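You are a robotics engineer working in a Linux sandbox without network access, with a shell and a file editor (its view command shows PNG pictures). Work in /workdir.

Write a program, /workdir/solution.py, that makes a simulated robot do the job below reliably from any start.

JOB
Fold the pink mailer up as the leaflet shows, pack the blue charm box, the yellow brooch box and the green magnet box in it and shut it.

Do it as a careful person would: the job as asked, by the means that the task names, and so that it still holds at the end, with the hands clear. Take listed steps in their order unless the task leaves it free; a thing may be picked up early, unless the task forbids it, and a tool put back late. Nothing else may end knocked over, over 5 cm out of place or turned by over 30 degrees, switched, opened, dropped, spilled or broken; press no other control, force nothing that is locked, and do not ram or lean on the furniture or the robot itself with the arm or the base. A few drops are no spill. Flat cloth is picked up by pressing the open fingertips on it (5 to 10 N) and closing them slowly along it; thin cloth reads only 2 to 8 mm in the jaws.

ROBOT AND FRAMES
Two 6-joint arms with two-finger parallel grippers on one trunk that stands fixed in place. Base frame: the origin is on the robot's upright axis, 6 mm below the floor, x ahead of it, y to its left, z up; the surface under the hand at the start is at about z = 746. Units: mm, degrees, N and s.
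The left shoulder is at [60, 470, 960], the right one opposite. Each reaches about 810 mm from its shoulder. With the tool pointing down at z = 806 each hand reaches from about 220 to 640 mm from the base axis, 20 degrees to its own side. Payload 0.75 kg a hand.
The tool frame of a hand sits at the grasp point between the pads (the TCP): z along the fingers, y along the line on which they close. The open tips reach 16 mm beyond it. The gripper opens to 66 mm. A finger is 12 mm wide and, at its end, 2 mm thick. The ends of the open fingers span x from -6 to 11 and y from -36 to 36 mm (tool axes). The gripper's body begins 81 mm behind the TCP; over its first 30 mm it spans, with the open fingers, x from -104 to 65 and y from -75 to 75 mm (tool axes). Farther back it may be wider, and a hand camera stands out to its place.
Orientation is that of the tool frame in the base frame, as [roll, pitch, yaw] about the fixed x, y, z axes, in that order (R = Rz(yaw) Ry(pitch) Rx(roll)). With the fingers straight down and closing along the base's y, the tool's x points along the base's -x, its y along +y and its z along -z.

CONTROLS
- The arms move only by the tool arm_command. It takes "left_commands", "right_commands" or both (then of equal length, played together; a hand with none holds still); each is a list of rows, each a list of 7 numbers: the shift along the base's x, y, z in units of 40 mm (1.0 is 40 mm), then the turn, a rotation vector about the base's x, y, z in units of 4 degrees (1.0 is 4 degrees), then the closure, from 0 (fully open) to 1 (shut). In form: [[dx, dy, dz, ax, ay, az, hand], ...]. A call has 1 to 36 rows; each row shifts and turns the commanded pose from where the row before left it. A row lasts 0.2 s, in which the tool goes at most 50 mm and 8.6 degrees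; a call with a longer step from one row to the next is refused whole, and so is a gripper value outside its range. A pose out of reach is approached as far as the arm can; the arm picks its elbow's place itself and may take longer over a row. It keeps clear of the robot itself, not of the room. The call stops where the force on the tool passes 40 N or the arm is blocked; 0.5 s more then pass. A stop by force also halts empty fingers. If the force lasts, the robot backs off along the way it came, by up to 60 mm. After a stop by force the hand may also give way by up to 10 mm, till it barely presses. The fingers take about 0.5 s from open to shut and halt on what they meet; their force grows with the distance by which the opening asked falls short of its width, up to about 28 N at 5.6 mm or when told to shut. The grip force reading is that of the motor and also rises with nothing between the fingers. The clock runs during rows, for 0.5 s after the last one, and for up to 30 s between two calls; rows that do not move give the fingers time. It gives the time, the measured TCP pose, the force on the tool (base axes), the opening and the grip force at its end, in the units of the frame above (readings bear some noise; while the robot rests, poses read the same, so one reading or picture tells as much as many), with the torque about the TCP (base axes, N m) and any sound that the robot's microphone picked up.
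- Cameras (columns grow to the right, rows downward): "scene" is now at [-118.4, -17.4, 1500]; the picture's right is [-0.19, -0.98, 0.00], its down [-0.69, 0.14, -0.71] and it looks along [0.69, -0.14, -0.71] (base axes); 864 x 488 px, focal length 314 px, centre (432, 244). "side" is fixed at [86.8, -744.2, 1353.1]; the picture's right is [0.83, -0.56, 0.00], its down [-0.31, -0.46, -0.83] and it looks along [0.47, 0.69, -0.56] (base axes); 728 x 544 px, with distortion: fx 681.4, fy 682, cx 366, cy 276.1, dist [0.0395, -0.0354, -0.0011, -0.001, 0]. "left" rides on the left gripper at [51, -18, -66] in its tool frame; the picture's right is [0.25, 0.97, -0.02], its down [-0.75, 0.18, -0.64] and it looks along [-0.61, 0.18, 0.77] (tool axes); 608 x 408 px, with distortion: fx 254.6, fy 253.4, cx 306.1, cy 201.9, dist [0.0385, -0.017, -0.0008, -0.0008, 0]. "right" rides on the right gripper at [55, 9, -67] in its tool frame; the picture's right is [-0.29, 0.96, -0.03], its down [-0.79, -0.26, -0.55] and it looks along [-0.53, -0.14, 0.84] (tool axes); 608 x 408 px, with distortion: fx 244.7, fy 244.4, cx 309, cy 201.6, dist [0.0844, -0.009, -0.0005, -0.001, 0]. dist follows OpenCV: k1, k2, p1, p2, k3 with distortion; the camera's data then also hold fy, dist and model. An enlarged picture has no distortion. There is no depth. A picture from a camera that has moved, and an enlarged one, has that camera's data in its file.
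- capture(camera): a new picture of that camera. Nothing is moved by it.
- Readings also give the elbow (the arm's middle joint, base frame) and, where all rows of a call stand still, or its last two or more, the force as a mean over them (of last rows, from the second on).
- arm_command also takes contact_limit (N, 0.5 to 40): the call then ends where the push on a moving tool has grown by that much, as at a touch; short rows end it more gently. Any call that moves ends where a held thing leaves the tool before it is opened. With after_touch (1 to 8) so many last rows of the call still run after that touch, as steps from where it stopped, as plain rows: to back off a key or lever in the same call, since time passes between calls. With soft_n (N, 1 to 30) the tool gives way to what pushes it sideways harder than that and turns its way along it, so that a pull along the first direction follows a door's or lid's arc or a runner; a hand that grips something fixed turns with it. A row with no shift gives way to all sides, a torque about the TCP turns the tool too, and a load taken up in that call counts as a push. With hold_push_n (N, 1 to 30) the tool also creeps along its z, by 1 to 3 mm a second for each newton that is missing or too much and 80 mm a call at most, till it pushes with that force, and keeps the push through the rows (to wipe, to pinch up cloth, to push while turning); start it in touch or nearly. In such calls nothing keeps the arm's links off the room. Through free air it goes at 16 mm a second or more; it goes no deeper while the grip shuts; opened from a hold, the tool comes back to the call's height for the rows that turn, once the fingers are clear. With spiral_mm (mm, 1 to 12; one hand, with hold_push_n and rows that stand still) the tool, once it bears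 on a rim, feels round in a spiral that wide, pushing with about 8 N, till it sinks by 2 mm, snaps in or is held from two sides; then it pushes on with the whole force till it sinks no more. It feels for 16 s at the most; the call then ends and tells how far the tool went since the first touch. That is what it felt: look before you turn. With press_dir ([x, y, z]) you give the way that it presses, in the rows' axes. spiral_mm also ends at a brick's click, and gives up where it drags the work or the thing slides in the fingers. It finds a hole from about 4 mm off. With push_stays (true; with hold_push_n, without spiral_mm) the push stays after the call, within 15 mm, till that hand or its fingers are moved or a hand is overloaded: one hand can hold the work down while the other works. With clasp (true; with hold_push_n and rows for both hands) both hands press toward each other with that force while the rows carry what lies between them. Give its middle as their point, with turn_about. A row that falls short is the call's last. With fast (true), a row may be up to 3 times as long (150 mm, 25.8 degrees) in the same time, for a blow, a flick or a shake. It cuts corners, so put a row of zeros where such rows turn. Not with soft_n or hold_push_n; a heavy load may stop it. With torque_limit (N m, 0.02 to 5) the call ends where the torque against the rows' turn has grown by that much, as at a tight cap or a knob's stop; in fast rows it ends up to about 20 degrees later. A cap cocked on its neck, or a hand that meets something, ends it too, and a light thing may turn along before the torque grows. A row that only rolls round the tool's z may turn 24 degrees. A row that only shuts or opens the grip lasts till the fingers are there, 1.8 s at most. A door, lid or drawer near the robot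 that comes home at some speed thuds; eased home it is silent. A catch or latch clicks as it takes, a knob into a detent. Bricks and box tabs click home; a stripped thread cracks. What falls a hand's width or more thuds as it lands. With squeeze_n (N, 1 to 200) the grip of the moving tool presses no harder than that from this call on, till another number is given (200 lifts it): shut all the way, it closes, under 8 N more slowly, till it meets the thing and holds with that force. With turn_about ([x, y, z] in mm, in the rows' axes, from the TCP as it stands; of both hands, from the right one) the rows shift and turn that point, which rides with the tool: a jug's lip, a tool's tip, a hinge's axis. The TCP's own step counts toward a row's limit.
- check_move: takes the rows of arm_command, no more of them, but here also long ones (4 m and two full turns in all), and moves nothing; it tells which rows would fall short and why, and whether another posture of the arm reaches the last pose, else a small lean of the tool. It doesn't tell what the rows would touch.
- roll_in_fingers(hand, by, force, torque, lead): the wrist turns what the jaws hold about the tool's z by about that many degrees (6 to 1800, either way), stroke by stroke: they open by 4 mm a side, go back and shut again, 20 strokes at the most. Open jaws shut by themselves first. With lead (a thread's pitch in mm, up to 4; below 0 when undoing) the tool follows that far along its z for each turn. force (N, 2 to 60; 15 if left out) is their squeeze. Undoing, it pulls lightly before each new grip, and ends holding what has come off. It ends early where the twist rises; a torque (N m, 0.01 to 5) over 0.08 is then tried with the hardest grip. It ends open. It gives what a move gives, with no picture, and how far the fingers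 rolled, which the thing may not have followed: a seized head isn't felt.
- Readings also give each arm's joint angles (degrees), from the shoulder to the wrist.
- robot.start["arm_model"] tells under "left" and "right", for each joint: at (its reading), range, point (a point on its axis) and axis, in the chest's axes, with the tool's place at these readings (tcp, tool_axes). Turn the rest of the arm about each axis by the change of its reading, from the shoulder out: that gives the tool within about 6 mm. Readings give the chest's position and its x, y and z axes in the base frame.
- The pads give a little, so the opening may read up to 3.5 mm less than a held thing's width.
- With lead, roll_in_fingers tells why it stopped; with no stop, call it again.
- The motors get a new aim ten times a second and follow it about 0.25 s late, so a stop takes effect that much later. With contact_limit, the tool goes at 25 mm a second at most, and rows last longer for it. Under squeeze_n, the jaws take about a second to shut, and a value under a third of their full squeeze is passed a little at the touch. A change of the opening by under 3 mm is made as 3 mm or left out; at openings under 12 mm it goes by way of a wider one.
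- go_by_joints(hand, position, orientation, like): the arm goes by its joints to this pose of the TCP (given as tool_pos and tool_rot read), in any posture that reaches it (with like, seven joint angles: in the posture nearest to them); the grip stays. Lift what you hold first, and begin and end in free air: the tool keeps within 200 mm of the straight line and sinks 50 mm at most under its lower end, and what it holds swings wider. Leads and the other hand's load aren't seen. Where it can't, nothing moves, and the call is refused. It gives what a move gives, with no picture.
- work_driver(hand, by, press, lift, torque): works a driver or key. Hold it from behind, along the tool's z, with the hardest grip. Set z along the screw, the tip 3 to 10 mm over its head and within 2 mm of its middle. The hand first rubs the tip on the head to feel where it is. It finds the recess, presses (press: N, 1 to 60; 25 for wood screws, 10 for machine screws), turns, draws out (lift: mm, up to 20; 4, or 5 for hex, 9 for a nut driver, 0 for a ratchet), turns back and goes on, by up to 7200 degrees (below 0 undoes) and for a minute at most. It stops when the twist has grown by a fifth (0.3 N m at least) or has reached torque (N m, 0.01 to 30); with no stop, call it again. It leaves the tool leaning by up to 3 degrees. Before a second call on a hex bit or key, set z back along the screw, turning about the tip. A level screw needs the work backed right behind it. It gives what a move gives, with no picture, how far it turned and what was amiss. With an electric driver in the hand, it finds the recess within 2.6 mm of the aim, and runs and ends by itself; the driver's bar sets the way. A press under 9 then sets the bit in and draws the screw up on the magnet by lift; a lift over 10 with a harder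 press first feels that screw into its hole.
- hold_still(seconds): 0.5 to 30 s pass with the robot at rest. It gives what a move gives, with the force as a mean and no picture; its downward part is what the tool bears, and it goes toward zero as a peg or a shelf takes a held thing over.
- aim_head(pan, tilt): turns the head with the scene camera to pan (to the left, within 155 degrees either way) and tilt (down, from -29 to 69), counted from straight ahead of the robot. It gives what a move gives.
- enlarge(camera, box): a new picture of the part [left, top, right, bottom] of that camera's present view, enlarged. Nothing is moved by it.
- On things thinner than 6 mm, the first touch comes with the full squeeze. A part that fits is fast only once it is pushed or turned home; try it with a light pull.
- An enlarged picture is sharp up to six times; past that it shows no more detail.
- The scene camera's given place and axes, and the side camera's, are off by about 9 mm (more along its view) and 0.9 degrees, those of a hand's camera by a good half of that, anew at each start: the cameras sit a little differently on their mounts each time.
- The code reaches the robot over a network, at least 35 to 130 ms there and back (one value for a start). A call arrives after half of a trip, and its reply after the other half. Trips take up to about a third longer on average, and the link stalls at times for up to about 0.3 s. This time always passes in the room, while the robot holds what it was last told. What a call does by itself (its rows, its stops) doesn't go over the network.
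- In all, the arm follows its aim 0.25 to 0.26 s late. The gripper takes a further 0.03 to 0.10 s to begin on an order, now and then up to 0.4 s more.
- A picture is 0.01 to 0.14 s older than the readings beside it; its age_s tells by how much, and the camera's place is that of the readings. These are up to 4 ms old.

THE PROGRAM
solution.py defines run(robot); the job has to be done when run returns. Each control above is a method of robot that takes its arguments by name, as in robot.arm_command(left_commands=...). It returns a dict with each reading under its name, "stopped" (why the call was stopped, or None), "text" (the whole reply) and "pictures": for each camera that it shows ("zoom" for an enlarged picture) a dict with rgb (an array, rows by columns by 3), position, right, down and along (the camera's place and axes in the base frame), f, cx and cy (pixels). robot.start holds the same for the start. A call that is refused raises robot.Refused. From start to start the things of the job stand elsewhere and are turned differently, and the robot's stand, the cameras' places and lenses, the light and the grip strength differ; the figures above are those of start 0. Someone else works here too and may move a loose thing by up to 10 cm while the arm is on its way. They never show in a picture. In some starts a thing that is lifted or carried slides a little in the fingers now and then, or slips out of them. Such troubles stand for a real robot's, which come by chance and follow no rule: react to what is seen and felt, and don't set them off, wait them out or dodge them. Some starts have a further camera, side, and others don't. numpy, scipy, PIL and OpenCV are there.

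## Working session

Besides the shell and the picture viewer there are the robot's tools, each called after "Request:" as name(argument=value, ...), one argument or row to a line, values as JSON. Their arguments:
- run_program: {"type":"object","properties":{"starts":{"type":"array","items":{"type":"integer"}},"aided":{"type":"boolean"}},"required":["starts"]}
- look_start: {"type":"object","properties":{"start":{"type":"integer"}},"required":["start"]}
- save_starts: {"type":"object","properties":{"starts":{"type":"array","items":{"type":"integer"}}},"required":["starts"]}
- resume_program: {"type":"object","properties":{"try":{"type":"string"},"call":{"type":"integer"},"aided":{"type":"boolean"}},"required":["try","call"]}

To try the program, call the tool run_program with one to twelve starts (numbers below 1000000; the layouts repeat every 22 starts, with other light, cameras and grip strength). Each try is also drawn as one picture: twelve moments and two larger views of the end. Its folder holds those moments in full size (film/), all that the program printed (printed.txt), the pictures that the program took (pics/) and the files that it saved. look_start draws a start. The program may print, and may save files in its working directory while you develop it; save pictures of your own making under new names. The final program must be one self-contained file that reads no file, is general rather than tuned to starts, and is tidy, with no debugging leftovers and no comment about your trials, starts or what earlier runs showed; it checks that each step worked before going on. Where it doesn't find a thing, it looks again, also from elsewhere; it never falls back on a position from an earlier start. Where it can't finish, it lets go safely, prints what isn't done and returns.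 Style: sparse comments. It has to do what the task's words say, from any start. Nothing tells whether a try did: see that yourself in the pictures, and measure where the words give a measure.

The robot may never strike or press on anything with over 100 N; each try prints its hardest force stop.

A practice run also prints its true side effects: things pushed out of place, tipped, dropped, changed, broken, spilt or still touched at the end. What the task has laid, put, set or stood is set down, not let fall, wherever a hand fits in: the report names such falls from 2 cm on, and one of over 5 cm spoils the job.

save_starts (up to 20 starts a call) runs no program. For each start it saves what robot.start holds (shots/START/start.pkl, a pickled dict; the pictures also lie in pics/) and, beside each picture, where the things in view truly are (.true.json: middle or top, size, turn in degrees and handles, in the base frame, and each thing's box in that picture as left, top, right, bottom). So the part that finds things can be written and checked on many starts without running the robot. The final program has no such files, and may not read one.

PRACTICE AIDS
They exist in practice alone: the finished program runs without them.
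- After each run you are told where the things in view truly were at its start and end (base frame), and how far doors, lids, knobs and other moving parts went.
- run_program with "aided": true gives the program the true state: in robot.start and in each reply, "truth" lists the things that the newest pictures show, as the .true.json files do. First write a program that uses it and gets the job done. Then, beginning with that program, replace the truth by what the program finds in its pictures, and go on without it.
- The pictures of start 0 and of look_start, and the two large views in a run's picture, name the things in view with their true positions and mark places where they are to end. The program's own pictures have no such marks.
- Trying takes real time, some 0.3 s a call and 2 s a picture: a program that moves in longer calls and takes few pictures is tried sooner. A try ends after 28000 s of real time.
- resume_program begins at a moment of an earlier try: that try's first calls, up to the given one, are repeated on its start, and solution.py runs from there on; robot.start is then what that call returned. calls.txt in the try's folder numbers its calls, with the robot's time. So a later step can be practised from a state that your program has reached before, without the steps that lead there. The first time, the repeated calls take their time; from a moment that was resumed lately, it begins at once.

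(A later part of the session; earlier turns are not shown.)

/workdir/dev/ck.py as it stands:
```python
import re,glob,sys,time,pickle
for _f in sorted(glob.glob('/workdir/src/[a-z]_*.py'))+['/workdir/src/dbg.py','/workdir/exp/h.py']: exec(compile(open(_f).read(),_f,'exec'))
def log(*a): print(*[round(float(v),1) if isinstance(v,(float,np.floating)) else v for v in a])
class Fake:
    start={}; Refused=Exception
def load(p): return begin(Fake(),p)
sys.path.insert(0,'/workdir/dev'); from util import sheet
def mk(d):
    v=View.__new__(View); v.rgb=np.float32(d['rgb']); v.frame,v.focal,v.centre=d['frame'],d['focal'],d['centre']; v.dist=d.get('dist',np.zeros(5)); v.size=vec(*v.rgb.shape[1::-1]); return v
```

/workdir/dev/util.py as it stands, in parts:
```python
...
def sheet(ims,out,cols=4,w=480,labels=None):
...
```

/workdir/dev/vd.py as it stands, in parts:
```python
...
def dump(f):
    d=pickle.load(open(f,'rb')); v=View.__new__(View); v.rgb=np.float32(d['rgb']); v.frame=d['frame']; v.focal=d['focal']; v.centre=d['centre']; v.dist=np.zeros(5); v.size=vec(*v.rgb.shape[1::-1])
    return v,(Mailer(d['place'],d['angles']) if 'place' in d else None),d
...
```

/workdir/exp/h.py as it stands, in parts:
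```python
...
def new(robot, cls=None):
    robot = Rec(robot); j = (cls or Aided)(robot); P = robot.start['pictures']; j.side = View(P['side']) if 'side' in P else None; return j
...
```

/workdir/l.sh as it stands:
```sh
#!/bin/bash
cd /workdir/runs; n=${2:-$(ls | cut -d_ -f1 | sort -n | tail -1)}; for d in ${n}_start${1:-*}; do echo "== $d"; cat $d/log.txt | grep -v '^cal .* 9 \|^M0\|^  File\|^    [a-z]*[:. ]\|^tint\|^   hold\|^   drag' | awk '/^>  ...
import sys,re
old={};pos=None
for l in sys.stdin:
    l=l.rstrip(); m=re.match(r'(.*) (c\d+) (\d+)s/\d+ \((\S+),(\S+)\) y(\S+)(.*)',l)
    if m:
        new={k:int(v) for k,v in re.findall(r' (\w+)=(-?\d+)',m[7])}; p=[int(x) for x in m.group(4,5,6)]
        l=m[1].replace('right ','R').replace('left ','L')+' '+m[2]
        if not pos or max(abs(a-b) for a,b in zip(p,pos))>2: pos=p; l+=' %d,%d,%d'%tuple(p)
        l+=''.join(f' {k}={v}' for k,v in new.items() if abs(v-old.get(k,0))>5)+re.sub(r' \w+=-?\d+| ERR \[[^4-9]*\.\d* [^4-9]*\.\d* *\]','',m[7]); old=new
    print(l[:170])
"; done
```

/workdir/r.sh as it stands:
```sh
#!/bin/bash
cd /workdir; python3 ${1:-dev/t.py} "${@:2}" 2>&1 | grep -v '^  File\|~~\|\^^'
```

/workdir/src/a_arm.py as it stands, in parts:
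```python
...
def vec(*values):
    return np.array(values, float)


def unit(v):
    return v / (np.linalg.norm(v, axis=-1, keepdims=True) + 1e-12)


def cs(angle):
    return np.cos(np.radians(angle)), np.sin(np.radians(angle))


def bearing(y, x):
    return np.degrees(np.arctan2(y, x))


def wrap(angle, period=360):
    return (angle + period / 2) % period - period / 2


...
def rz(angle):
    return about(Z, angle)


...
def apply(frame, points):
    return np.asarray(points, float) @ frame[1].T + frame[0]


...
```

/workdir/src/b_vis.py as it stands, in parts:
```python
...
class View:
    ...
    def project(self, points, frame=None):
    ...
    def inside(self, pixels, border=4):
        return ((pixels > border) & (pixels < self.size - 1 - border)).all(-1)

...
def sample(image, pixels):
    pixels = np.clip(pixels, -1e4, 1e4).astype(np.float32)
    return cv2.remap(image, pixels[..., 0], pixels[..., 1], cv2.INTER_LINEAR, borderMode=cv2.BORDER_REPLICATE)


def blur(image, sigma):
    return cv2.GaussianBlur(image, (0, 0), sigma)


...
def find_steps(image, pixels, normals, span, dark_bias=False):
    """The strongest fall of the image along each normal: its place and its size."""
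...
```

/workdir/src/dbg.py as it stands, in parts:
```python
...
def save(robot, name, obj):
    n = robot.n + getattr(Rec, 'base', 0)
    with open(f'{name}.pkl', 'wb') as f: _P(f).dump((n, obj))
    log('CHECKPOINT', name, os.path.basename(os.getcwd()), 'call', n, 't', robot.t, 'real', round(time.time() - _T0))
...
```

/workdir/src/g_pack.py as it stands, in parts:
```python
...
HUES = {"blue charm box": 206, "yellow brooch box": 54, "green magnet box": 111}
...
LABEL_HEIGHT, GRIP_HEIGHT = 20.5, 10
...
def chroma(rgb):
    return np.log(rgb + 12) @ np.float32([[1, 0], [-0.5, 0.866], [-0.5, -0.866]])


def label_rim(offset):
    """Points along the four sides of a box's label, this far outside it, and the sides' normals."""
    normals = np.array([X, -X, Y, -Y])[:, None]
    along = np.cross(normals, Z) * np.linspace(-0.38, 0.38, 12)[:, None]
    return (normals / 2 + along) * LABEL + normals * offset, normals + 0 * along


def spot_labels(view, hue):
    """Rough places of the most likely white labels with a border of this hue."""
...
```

```bash
cd /workdir; for s in 58 60 61 62 67; do echo == $s; sed -n '1,/raise the front wall/p' runs/089_start$s/log.txt | grep 'gripped\|rocked\| c[0-9]' | tail -n +2 | sed 's/ [LR][fb]e=-*[0-9]*//g' | cut -c1-110; done
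```

```text
== 58
  c51 110s/114 (377,-283) y17
  c58 125s/132 (377,-283) y17
      gripped 0.06 7.26 [1.2 1. ] -42.44 [-41.4   3. ] 9.8 [7.1, -1.3, 16.0]
      gripped 0.03 5.26 [1.7 0.9] -61.98 [-60.9   2.8] 9.0 [5.0, 1.3, 18.6]
      rocked 45.2 0.2 [-21  -4  30] 8.3
  c93 202s/273 (380,-281) y17 F=8
== 60
  c38 72s/93 (393,-320) y19
  c59 116s/141 (393,-320) y19
  c66 131s/159 (392,-320) y19
      gripped -0.47 8.43 [2.3 0.1] -41.05 [-39.1   2.1] 10.6 [3.2, 3.1, 13.8]
      gripped -0.4 6.5 [2.3 0.3] -60.88 [-60.5   2.1] 10.6 [5.3, 0.4, 19.0]
      rocked 46.6 0.1 [-19  -2  29] 0.1
  c99 204s/288 (393,-319) y19
      gripped -0.55 9.95 [2.2 0.2] -40.07 [-38.4   2.2] 7.3 [4.4, 3.1, 13.3]
      gripped -0.5 7.27 [3.2 0.3] -59.81 [-58.1   2.3] 7.8 [3.8, 1.2, 17.7]
      rocked 48.5 0.0 [-10  -1  24] 11.9
  c138 286s/431 (395,-318) y20 F=12
== 61
  c37 83s/107 (384,-231) y4 F=-2 tuck=2 Lo=-3 Lt=2 Lw=-2 Ri=3
  c58 128s/152 (384,-231) y4 F=-2 tuck=2 Lo=-3 Lt=4 Lw=-2 Ri=3
  c65 142s/170 (384,-231) y4 F=-2 tuck=2 Lo=-3 Lt=4 Lw=-2 Ri=3 [Lbe is 0] [Lt is -0]
      gripped -0.17 7.56 [1.2 0.6] -44.58 [-44.8   2.5] 8.5 [2.8, -1.6, 19.8]
      gripped -0.51 2.87 [ 1.2 -0.1] -63.94 [-63.9   2.1] 9.2 [0.9, -3.8, 25.8]
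      rocked 49.3 0.2 [-8  0 14] 14.4
  c100 219s/301 (388,-231) y5 F=13 tuck=2 Lo=-3 Lt=5 Lw=-2 Ri=3 [Lbe is 0] [Lt is -0]
== 62
  c37 73s/97 (408,-253) y-7
  c58 118s/146 (408,-253) y-7
  c65 133s/163 (408,-254) y-7
      gripped 0.05 7.1 [1.5 1. ] -45.18 [-45.    2.9] 8.9 [1.0, -6.5, 20.5]
      gripped -0.26 3.46 [1.5 0.6] -63.36 [-63.5   2.8] 9.1 [3.5, -0.9, 27.0]
  c96 206s/282 (407,-247) y-6 Ri=2
  c103 222s/300 (406,-247) y-6 Ri=2
      gripped 0.02 7.51 [1.7 0.8] -44.71 [-43.    2.8] 8.7 [5.5, -2.3, 16.1]
      gripped -0.01 2.09 [1.3 0.6] -65.05 [-65.2   2.6] 9.0 [2.2, -1.2, 30.7]
      rocked 52.4 0.0 [-17  -4  31] 0.1
  c134 290s/425 (412,-247) y-5 Ri=2
      gripped 0.06 6.77 [1.6 0.8] -44.81 [-43.4   2.7] 9.7 [4.0, 0.3, 16.9]
      gripped -0.11 3.5 [1.6 0.7] -63.18 [-63.1   2.9] 9.4 [0.7, -3.0, 25.1]
      rocked 57.8 16.3 [-22  -2  26] 39.4
  c167 366s/554 (414,-247) y-4 F=15 Lt=-2 Ri=2
== 67
  c37 83s/102 (374,-138) y-23
  c46 107s/140 (373,-133) y-28
  c55 130s/176 (375,-136) y-30
  c64 154s/211 (381,-144) y-32
  c85 195s/253 (381,-144) y-32
  c92 208s/271 (381,-144) y-32
      gripped 2.39 4.47 [1.9 2.8] -47.44 [-48.2   4.6] 10.0 [-2.8, -3.6, 19.9]
      gripped 2.43 2.11 [1.5 3.2] -64.84 [-65.    4.3] 9.2 [1.9, 4.8, 28.1]
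      rocked 51.2 0.1 [-12   0  32] 0.0
  c124 275s/396 (482,-216) y4 F=2 B=19 Ro=-7 Rw=10 ag 0.82 0.86 ERR [ 7.2 -3.8] [B is 9] [lid is 8] [Lbe is 0]
      gripped 0.11 14.12 [11.4  1. ] -35.91 [-35.9   2.9] 9.5 [2.0, -2.9, 17.0]
      gripped -0.03 13.58 [11.   0.6] -53.45 [-53.3   2.7] 9.8 [2.3, -1.1, 23.6]
      rocked 56.5 15.6 [-21  -4  22] 36.6
  c169 375s/568 (484,-211) y4 F=14 B=16 tuck=5 Lw=-9 Ro=-2 Rw=4 ag 0.82 0.84 ERR [ 3.1 -1.4] [B is 9] [lid is 
```

```bash
cd /workdir && grep '^cal\|^M0' runs/089_start{65,67,55,58,60}/log.txt | cut -c1-220; ls runs/089_start65 runs/089_start65/film
```

```text
runs/089_start65/log.txt:cal right 9 [0.8 0.8 0.7 3.  1.1 0.7 1.2 1.3 1.1] [-8.7  6.3  8.   0.1  0.3 -0.5  0.4 -0.4  0.1  0.4 -0.8  2.6 -0.2 -0.2  0.9 -0.2 -0.1  0. ]
runs/089_start65/log.txt:M0 [ 8.8 -5.6  0. ]
runs/089_start65/log.txt:cal left 9 [1.  0.5 0.6 0.9 1.4 0.6 1.5 0.8 0.6] [-11.6   3.3   4.4   0.1  -0.6   0.    0.9   0.5  -0.1  -2.9  -1.3  -4.1  -0.1   0.    0.2   0.2  -0.1   0. ]
runs/089_start67/log.txt:cal right 9 [1.5 1.1 1.1 1.  0.9 0.6 1.3 0.9 0.9] [ 9.4  6.8  1.5 -0.2  0.2  1.3 -0.3 -0.  -0.6 -2.3  0.6 -0.6  0.2 -0.1  0.4 -0.3 -0.2  0. ]
runs/089_start67/log.txt:M0 [-21.3  -8.2   0. ]
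runs/089_start67/log.txt:cal left 9 [0.3 0.9 0.6 0.7 1.  1.3 0.5 1.1 0.8] [ 8.7  4.1  1.4  0.2 -0.  -0.8 -0.3  0.   0.  -2.9 -1.   1.3 -0.1  0.1  0.1  0.2 -0.2 -0. ]
runs/089_start55/log.txt:cal right 9 [1.3 1.2 1.  1.1 2.5 0.9 1.3 0.6 1.1] [-9.1  2.5  2.1  0.1 -0.  -0.8  0.3  0.   0.1 -0.2  2.1  0.2 -0.1 -0.1  0.7 -0.3 -0.2  0. ]
runs/089_start55/log.txt:M0 [21.3  2.5  0. ]
runs/089_start55/log.txt:cal left 9 [0.7 0.8 1.  0.9 0.7 0.8 1.8 0.8 0.7] [-11.6  -1.   -2.6   0.2  -0.   -0.2   1.   -0.1  -0.1  -2.1   1.5   0.4  -0.1   0.2   0.1   0.2  -0.1  -0. ]
runs/089_start58/log.txt:cal right 9 [1.2 0.7 3.3 0.5 0.9 0.5 0.6 0.9 2.6] [ 0.2 11.3  2.2  0.1 -0.2  0.1 -0.1  0.1  0.2  0.8 -0.2  2.  -0.1 -0.   0.9 -0.1 -0.1  0. ]
runs/089_start58/log.txt:M0 [  0.9 -13.1   0. ]
runs/089_start58/log.txt:cal left 9 [0.7 0.9 0.4 0.3 1.  1.3 0.6 0.9 1.3] [-2.8  9.1 -0.7  0.1 -0.1  0.4  0.2  0.3 -0.5 -0.7  0.8  2.8 -0.1 -0.   0.1  0.2 -0.1 -0. ]
runs/089_start60/log.txt:cal right 9 [0.7 0.6 0.7 0.3 2.  1.1 0.6 1.  1.8] [ 7.4  1.7  0.9  0.2 -0.3  0.1 -0.6  0.2  0.   2.9  1.6 -2.  -0.  -0.2  0.5 -0.3 -0.3  0. ]
runs/089_start60/log.txt:M0 [-2.  -6.1  0. ]
runs/089_start60/log.txt:cal left 9 [1.1 0.9 0.7 0.9 0.4 1.2 0.8 1.6 0.8] [-4.1  1.  -5.1  0.3 -0.1 -0.4  0.5 -0.2  0.2 -4.2  0.3  1.5 -0.3  0.   0.1  0.3 -0.2 -0. ]
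runs/089_start65:
c122.pkl
c137.pkl
c145.pkl
c175.pkl
c190.pkl
c198.pkl
c228.pkl
c258.pkl
c29.pkl
c50.pkl
c57.pkl
c82.pkl
c89.pkl
calls.txt
film
film.png
log.txt
m006.png
m007.png
pics
printed.txt
solution.py
v029.pkl
v050.pkl
v057.pkl
v082.pkl
v089.pkl
v122.pkl
v137.pkl
v145.pkl
v175.pkl
v190.pkl
v198.pkl
v228.pkl
v258.pkl
watchdog.txt

runs/089_start65/film:
00_0s.png
01_21s.png
02_54s.png
03_82s.png
04_112s.png
05_144s.png
06_195s.png
07_245s.png
08_308s.png
09_384s.png
10_474s.png
11_586s.png
```

```bash
cd /workdir && cat dev/util.py | head -30; cat > dev/t.py <<'E'
from ck import *
d=pickle.load(open('/workdir/runs/089_start65/v057.pkl','rb'))
ims=[Image.fromarray(v['rgb']) for v in d['views']]+[Image.open('/workdir/runs/089_start65/film/05_144s.png').convert('RGB')]
print([i.size for i in ims])
W=Image.new('RGB',(1500,900))
W.paste(ims[0],(0,0)); W.paste(ims[1],(870,0)); W.paste(ims[2].resize((720,int(720*ims[2].height/ims[2].width))),(0,490))
W.save('/tmp/a.png')
E
./r.sh
```

```text
import json,glob,numpy as np,cv2,pickle,os
from PIL import Image
from scipy.spatial.transform import Rotation as Rot
np.set_printoptions(precision=2,suppress=True,linewidth=170)
def load(p):
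    p=p.replace('.png','')
    d=json.load(open(p+'.json'))
    for k in ('position','right','down','along','dist'):
        if k in d: d[k]=np.array(d[k],float)
    d['rgb']=np.array(Image.open(p+'.png').convert('RGB'))
    return d
def last(k=1):
    return sorted(glob.glob('/workdir/runs/*'),key=lambda p:int(os.path.basename(p).split('_')[0]))[-k]
def sheet(ims,out,cols=4,w=480,labels=None):
    ims=[np.array(Image.open(i).convert('RGB')) if isinstance(i,str) else i for i in ims]
    h=max(int(i.shape[0]*w/i.shape[1]) for i in ims)
    rows=(len(ims)+cols-1)//cols
    W=np.zeros((rows*h,cols*w,3),np.uint8)
    for k,i in enumerate(ims):
        j=cv2.resize(i,(w,int(i.shape[0]*w/i.shape[1])),interpolation=cv2.INTER_AREA)
        if labels: cv2.putText(j,str(labels[k]),(4,16),0,0.5,(255,255,0),1,cv2.LINE_AA)
        W[(k//cols)*h:(k//cols)*h+j.shape[0],(k%cols)*w:(k%cols+1)*w]=j
    Image.fromarray(W).save(out)
[(864, 488), (608, 410), (640, 400)]
```

View /tmp/a.png

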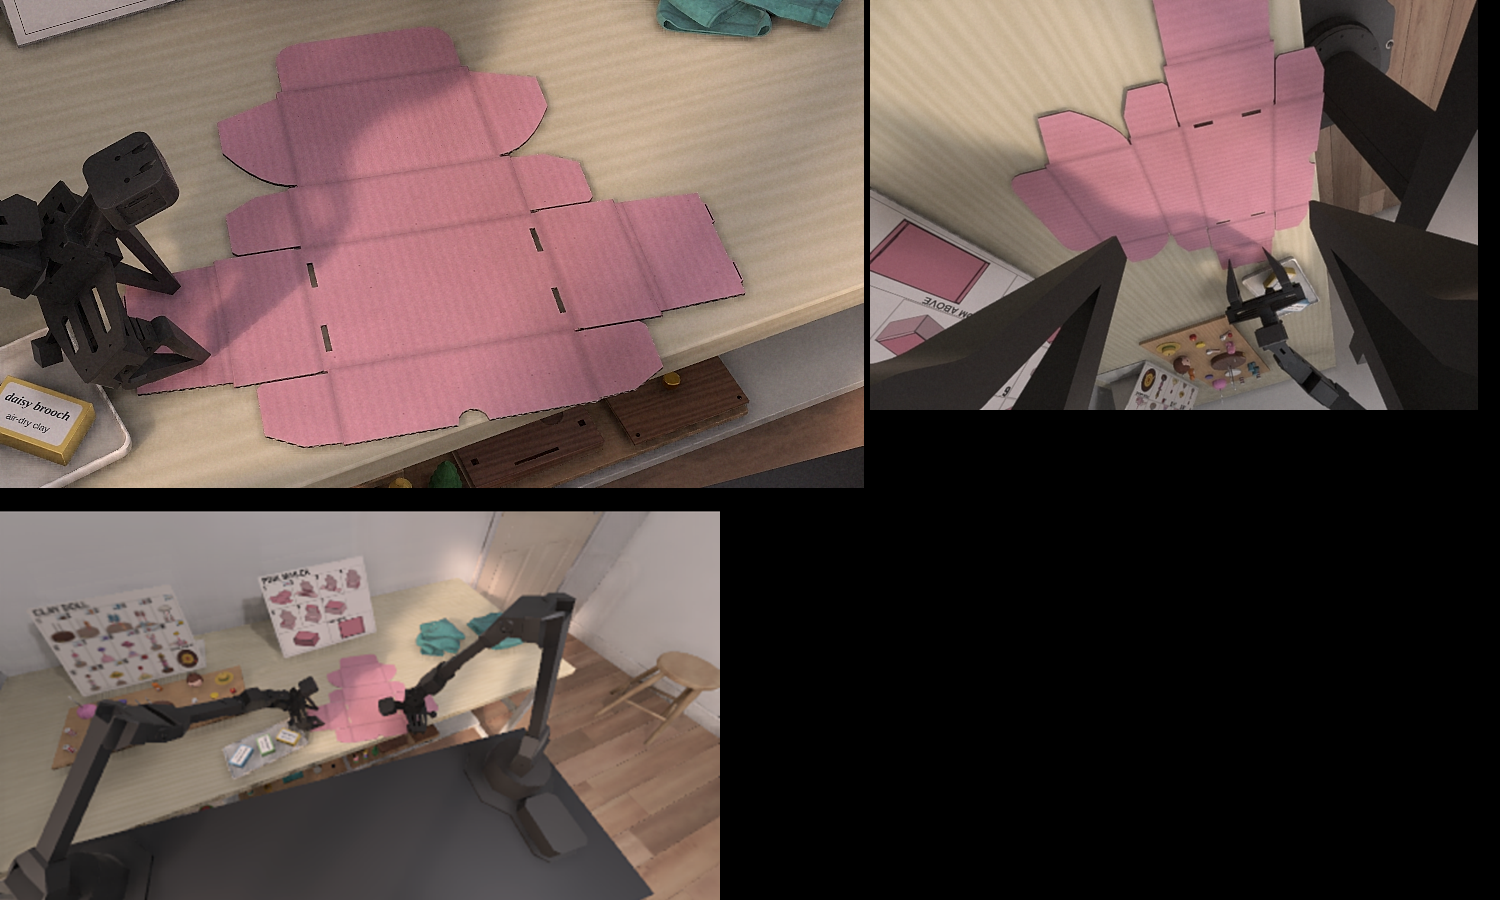

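```bash
cd /workdir && cat > dev/t.py <<'E'
from ck import *
ds=sorted(glob.glob('/workdir/runs/089_*'))+sorted(glob.glob('/workdir/runs/080_*'))
ims=[np.array(Image.open(sorted(glob.glob(d+'/m0*.png'))[1]))[60:,90:500] for d in ds]
ims2=[np.array(Image.open(sorted(glob.glob(d+'/m0*.png'))[0]))[60:,90:500] for d in ds]
ims=[np.where(a.max(2,keepdims=True)>0,a,b) for a,b in zip(ims,ims2)]
sheet(ims,'/tmp/a.png',4,410,[d[-2:] for d in ds])
E
./r.sh
```

```text
(no output)
```

View /tmp/a.png

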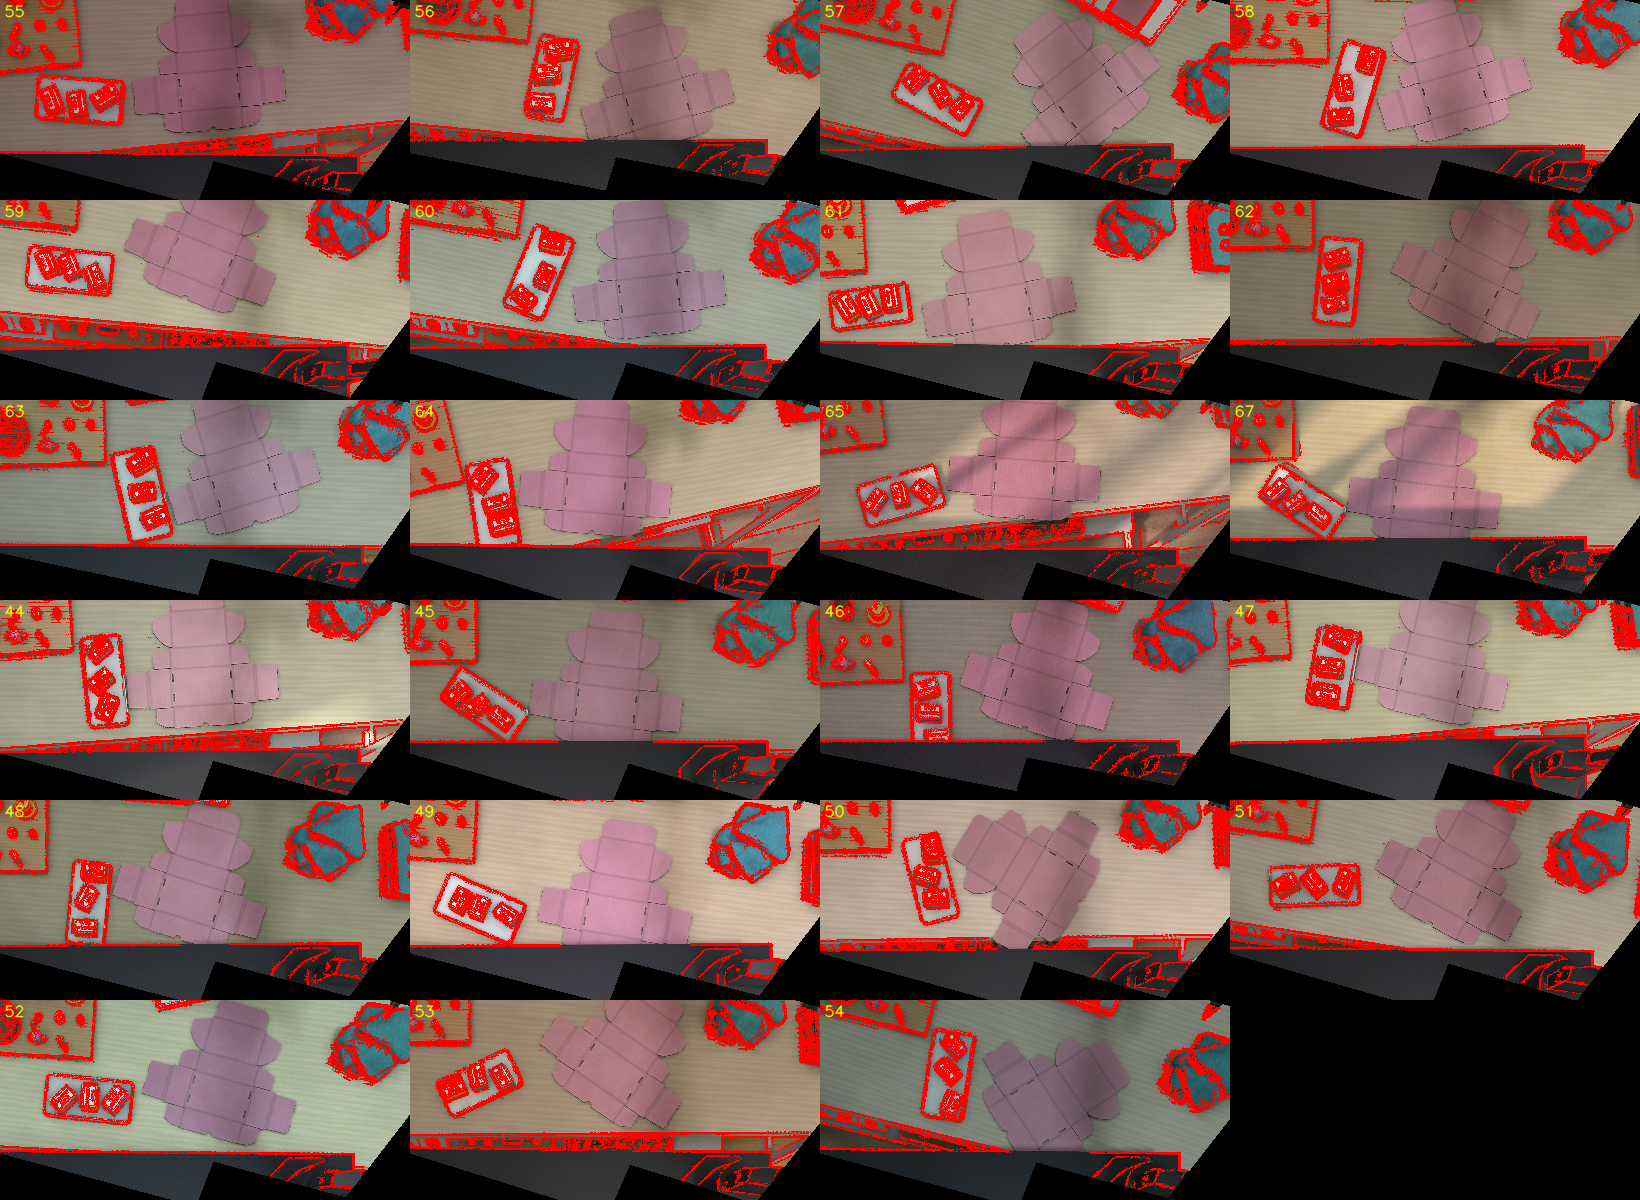

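```bash
cd /workdir && for s in 57 59 61; do ./l.sh $s 089 | sed 's/\[[A-Za-z]* is [-0-9]*\]//g' | sed -n '/look for boxes/,$p' | cut -c1-130 | uniq | head -32; echo; done; ls runs/089_start59/pics | tail -8;  ls runs/089_start61/pics | tail -8; ls runs/089_start57/b*.pkl | tail -9
```

```text
look for boxes c469 397,-196,-144 ERR [-5.5  0.8]
   boxes [-183 -230  -83   40] [ -40 -170  -76   41] [-108 -199   -6   41]
look for boxes c474 ERR [-5.4  0.8]  
   seen [ 0.8 -0.9  0. ] [63.9 41.4 16.9] [63.2 41.  16.8]
TROUBLE the green magnet box cannot be found
pack green magnet box c503 ERR [-4.9  1.2]
TROUBLE the green magnet box cannot be found
look for boxes c519 ERR [-4.9  0.8]
TROUBLE the green magnet box cannot be found
look for boxes c535 ERR [-4.9  1.2]
TROUBLE the green magnet box cannot be found
look for boxes c551 ERR [-4.9  1.2]
TROUBLE the green magnet box cannot be found
look for boxes c567 ERR [-4.9  1.2]
TROUBLE the green magnet box cannot be found
look for boxes c583 ERR [-4.9  1.2]
TROUBLE could not look for the boxes

look for boxes c436 406,-154,-166
   boxes [-125 -307    9   43] [ -76 -244    7   43] [-150 -370    8   43]
look for boxes c441 
   seen [ 1.4 -0.1  0. ] [68.4 44.4 18.1] [67.  43.5 17.8]
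   boxes [-124 -309    8   43] [  32 -175   74   43] [-149 -371    8   43]
hand green magnet box over c460 
   seen [-0.4  0.7  0. ] [66.1 42.9 17.5] [66.9 43.4 17.7]
   boxes [-123 -309    8   43] [ 5 51  1 43] [-148 -371    8   43]
pack green magnet box c479  
   seen [ 1.1 -0.3  0. ] [68.5 44.4 18.2] [67.1 43.5 17.8]
   boxes [  33 -175   74   43] [ 5 52  1 43] [  39 -149  -13   34]
hand blue charm box over c497  
TROUBLE the yellow brooch box has moved
pack yellow brooch box c504
TROUBLE the yellow brooch box has moved
pack yellow brooch box c511
TROUBLE the yellow brooch box has moved
pack yellow brooch box c518
TROUBLE the yellow brooch box has moved
pack yellow brooch box c525
TROUBLE the yellow brooch box has moved
pack yellow brooch box c532
TROUBLE could not pack the yellow brooch box

look for boxes c384 403,-154,-167
   boxes [ -23 -393   12   46] [ -29 -326   -4   45] [ -33 -460   20   45]
look for boxes c389  
   seen [4.2 0.5 0. ] [73.2 47.5 19.4] [70.7 45.8 18.7]
   boxes [ -23 -394   12   46] [  71 -172  -12   45] [ -33 -461   20   45]
hand green magnet box over c408  
   seen [-0.2  0.1  0. ] [70.7 45.9 18.8] [70.8 45.9 18.8]
   boxes [ -24 -394   12   46] [ 0 52  1 46] [ -33 -461   20   45]
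pack green magnet box c427  
   seen [3.7 1.2 0. ] [73.1 47.4 19.4] [71.1 46.1 18.9]
   boxes [  70 -173  -12   45] [ 1 52  1 46] [ -33 -461   20   45]
hand blue charm box over c446  
   seen [ 0.4 -0.1  0. ] [70.6 45.8 18.7] [70.8 45.9 18.8]
   boxes [  3 -53   0  46] [ 0 52  1 46] [ -30 -460   20   45]
pack blue charm box c465  
TROUBLE the yellow brooch box has moved
hand yellow brooch box over c472
TROUBLE the yellow brooch box has moved
hand yellow brooch box over c478
TROUBLE the yellow brooch box has moved
hand yellow brooch box over c484
TROUBLE the yellow brooch box has moved
hand yellow brooch box over c490
TROUBLE the yellow brooch box has moved
hand yellow brooch box over c496
TROUBLE could not hand the yellow brooch box over

582_zoom.json
582_zoom.png
584_right.json
584_right.png
588_zoom.json
588_zoom.png
589_zoom.json
589_zoom.png
547_zoom.json
547_zoom.png
549_left.json
549_left.png
552_zoom.json
552_zoom.png
553_zoom.json
553_zoom.png
runs/089_start57/b564.pkl
runs/089_start57/b572.pkl
runs/089_start57/b573.pkl
runs/089_start57/b574.pkl
runs/089_start57/b575.pkl
runs/089_start57/b576.pkl
runs/089_start57/b577.pkl
runs/089_start57/b578.pkl
runs/089_start57/b580.pkl
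```

```bash
cd /workdir && cat > dev/t.py <<'E'
from ck import *
L=lambda p: pickle.load(open('/workdir/runs/'+p+'.pkl','rb'))['rgb']
b59=sorted(glob.glob('/workdir/runs/089_start59/b*.pkl'))
sheet([L('089_start57/b572'),L('089_start57/b574'),L('089_start57/b575'),'/workdir/runs/089_start59/pics/584_right.png',pickle.load(open(b59[-2],'rb'))['rgb'],'/workdir/runs/089_start61/pics/549_left.png'],'/tmp/a.png',3,560)
E
./r.sh
```

```text
(no output)
```

View /tmp/a.png

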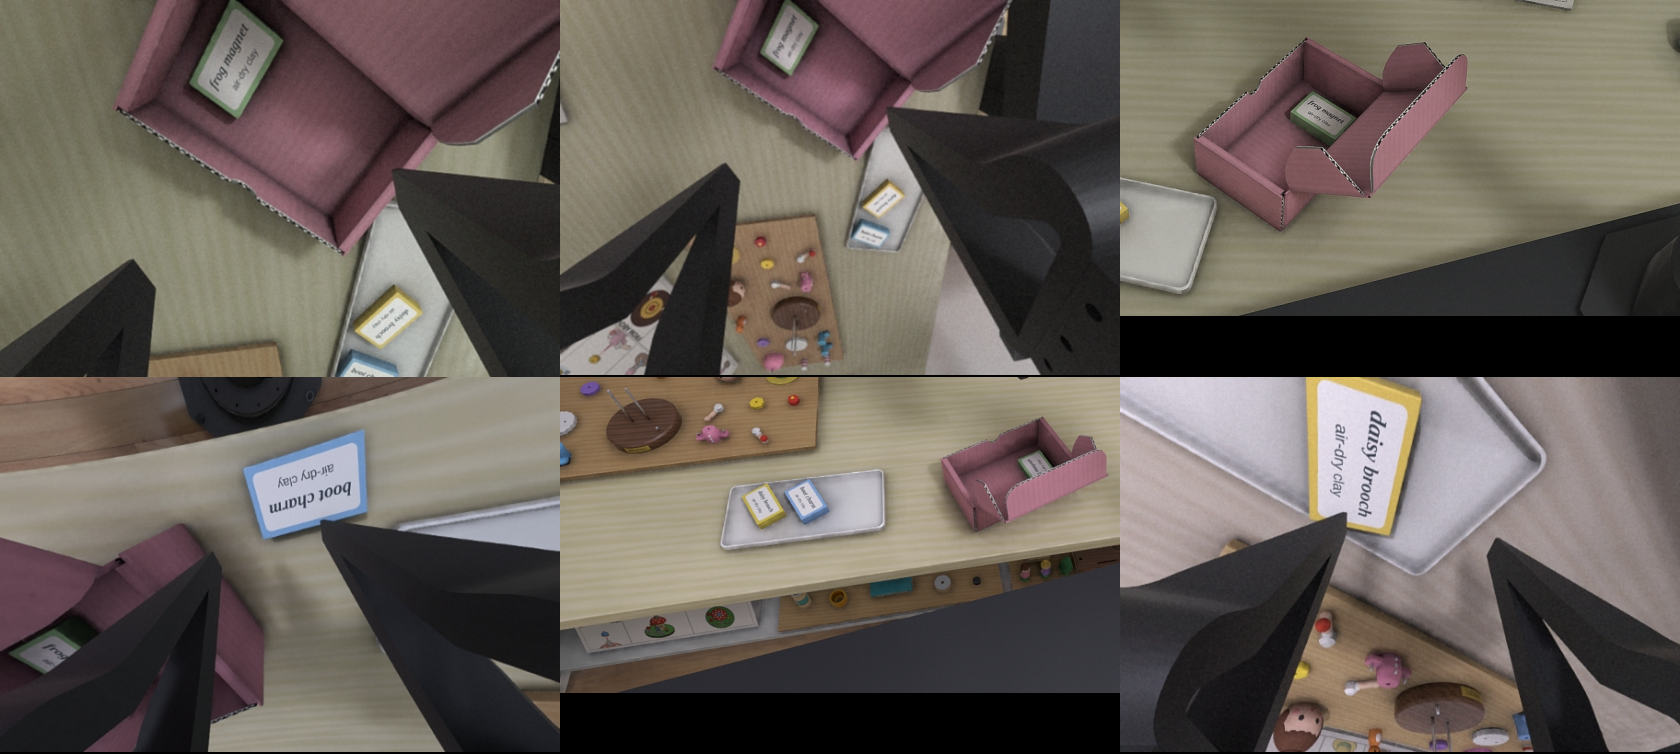

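```bash
cd /workdir && cat > dev/lab.py <<'E'
from ck import *
from multiprocessing import Pool
def feats(view,hue,place):
    rgb=blur(view.rgb,0.7); colour=chroma(rgb); points,normals=(a.reshape(-1,3) for a in label_rim(0))
    def pixels(x,offset=0):
        rim=(points*(1+x[3])+offset*normals)@rz(x[2]).T
        return view.project(apply(place,rim+(x[0],x[1],LABEL_HEIGHT)))
    x=np.zeros(4)
    for span in (7,4,2):
        inward=pixels(x,-1)-pixels(x); scale=min(6,np.linalg.norm(inward,axis=1).mean())
        found,size=find_steps(colour@np.float32(cs(hue)),pixels(x),unit(inward),np.ceil(span*scale)+1)
        fit=least_squares(lambda x:((pixels(x)-found)*unit(inward)).sum(1)/scale,x,loss='cauchy',f_scale=span/4,max_nfev=20); x=fit.x
    b=(sample(colour,pixels(x,2.2)[None])-sample(colour,pixels(x,-3)[None]))[0]; border=np.median(b,axis=0)
    fitting=np.mean((np.abs(fit.fun)<1)&(size>0.03)&view.inside(found))
    lo=np.log(rgb.min(2)+12); white=np.median(sample(lo,pixels(x,-3)[None])-sample(lo,pixels(x,2.2)[None]))
    even=np.mean(np.abs(wrap(bearing(b[:,1],b[:,0])-hue))<35)
    return apply(place,x[:3]*[1,1,0]),[fitting,x[3],wrap(bearing(border[1],border[0])-hue),border@cs(hue),white,even,view.inside(pixels(x)).mean()]
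def one(f):
    d=pickle.load(open(f,'rb')); v=mk(d); out=[]
    for k,(n,h) in enumerate(HUES.items()):
        t=d['T'].get(n)
        if not t: continue
        c=vec(*t.get('centre',t.get('top'))[:2],0)-d['M0']
        for r,pl in enumerate(spot_labels(v,h)):
            p,ft=feats(v,h,pl); out.append((f[14:-4],k,r,np.linalg.norm(p-c),*ft))
    return out
if __name__=='__main__':
    fs=sorted(glob.glob('/workdir/runs/089_*/b*.pkl')+glob.glob('/workdir/runs/080_*/b*.pkl'))
    fs=[f for i,f in enumerate(fs) if 'start57' not in f or f[-7:-4]<'503']
    print(len(fs)); cv2.setNumThreads(1)
    with Pool(2) as P: R=sum(P.map(one,fs),[])
    pickle.dump(R,open('/tmp/lab.pkl','wb'))
E
time ./r.sh dev/lab.py
cat > dev/t.py <<'E'
import pickle,numpy as np
np.set_printoptions(precision=2,suppress=True,linewidth=170)
R=pickle.load(open('/tmp/lab.pkl','rb')); N=np.array([r[0] for r in R]); A=np.array([r[1:] for r in R])
print('fit scale hue str white even inside')
for k in range(3):
    t=A[(A[:,0]==k)&(A[:,2]<12)&(A[:,3]>.68)]; print(k,len(t)); print(np.percentile(t[:,3:],[0,2,50,98,100],axis=0))
f=(A[:,2]>=12)&(A[:,3]>.55)&(abs(A[:,4])<.25)&(abs(A[:,5])<35)&(A[:,6]>.07); print(f.sum())
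for n,a in sorted(zip(N[f],A[f]),key=lambda z:-z[1][3])[:22]: print(n,a)
print('57'); f=(A[:,2]<12)&(A[:,0]==2)&np.array(['start57' in n for n in N])
for n,a in zip(N[f],A[f]): print(n,a)
E
./r.sh
```

```text
193
fit scale hue str white even inside
0 120
[[ 0.75 -0.06 -5.3   0.12  0.35  1.    0.9 ]
 [ 0.75 -0.05 -4.55  0.18  0.36  1.    0.9 ]
 [ 0.75  0.02  0.14  0.33  0.46  1.    1.  ]
 [ 0.93  0.1   4.48  0.4   0.55  1.    1.  ]
 [ 1.    0.1   4.88  0.4   0.56  1.    1.  ]]
1 136
[[ 0.75 -0.05 -6.5   0.26  0.38  0.75  0.98]
 [ 0.75 -0.05 -5.98  0.39  0.55  0.75  1.  ]
 [ 0.75  0.03 -2.27  0.58  0.73  1.    1.  ]
 [ 1.    0.1   0.63  0.74  0.89  1.    1.  ]
 [ 1.    0.1   1.16  0.75  0.9   1.    1.  ]]
2 119
[[ 0.75 -0.05 -8.89  0.12  0.36  0.77  1.  ]
 [ 0.75 -0.05 -8.28  0.15  0.38  0.97  1.  ]
 [ 0.75  0.04 -0.83  0.22  0.48  1.    1.  ]
 [ 0.92  0.1   5.34  0.27  0.56  1.    1.  ]
 [ 1.    0.1   6.38  0.28  0.58  1.    1.  ]]
87
080_start47/b553 [  1.     4.    54.4    0.75  -0.06 -33.09   0.2    0.06   0.4    1.  ]
080_start47/b580 [  1.     4.    56.32   0.75  -0.11 -23.56   0.37   0.06   0.52   1.  ]
089_start55/b579 [ 0.    4.   54.53  0.75 -0.14 33.76  0.5   0.23  0.54  1.  ]
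089_start63/b539 [ 0.    4.   52.29  0.75 -0.07 12.6   0.24  0.12  0.44  1.  ]
080_start47/b562 [  1.     4.    53.84   0.73  -0.06 -33.63   0.21   0.16   0.46   1.  ]
080_start47/b567 [  1.     3.    56.5    0.73  -0.12 -24.09   0.37   0.14   0.58   1.  ]
080_start50/b486 [  0.     1.   124.81   0.73  -0.23  29.27   0.49  -0.22   0.88   1.  ]
080_start51/b446 [  0.     5.   366.63   0.73  -0.19  23.32   0.47  -0.31   0.81   1.  ]
089_start57/b500 [ 0.    3.   69.6   0.73 -0.2  24.16  0.38  0.    0.81  1.  ]
089_start58/b463 [ 1.    4.   51.57  0.73 -0.03 -4.67  0.13  0.07  0.79  1.  ]
089_start60/b545 [ 0.    2.   54.74  0.73 -0.04  2.68  0.2   0.02  0.35  1.  ]
089_start63/b526 [  1.     1.    51.33   0.73  -0.09 -34.43   0.18   0.21   0.33   1.  ]
089_start63/b556 [  1.     1.    51.44   0.73  -0.08 -33.3    0.19   0.33   0.31   1.  ]
089_start63/b561 [ 0.    3.   51.82  0.73 -0.07  6.11  0.24  0.17  0.46  1.  ]
089_start63/b574 [ 0.    1.   54.79  0.73 -0.07 14.35  0.24  0.07  0.38  1.  ]
089_start63/b574 [ 0.    3.   51.38  0.73 -0.06  1.22  0.29  0.32  0.56  1.  ]
089_start55/b579 [ 0.    3.   52.96  0.71 -0.11 20.51  0.49 -0.02  0.6   1.  ]
080_start47/b409 [  1.     1.   155.65   0.69  -0.15 -31.87   0.23   0.02   0.79   0.73]
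080_start47/b567 [ 0.    1.   14.79  0.69 -0.07 -4.29  0.31 -0.02  0.77  1.  ]
080_start54/b527 [  1.     1.    52.75   0.69  -0.04 -34.58   0.2    0.32   0.35   1.  ]
089_start59/b497 [  1.     0.   293.45   0.69  -0.19 -17.83   0.45   0.     0.85   1.  ]
089_start67/b566 [  2.     1.   244.61   0.69  -0.12 -18.89   0.22   0.18   0.81   1.  ]
57
089_start57/b473 [ 2.    0.    7.92  0.75 -0.04 -5.43  0.17  0.42  0.77  1.  ]
089_start57/b474 [ 2.    0.    6.52  0.9  -0.05 -3.58  0.18  0.44  1.    1.  ]
real	6m47.335s
user	12m51.545s
sys	0m9.410s
```

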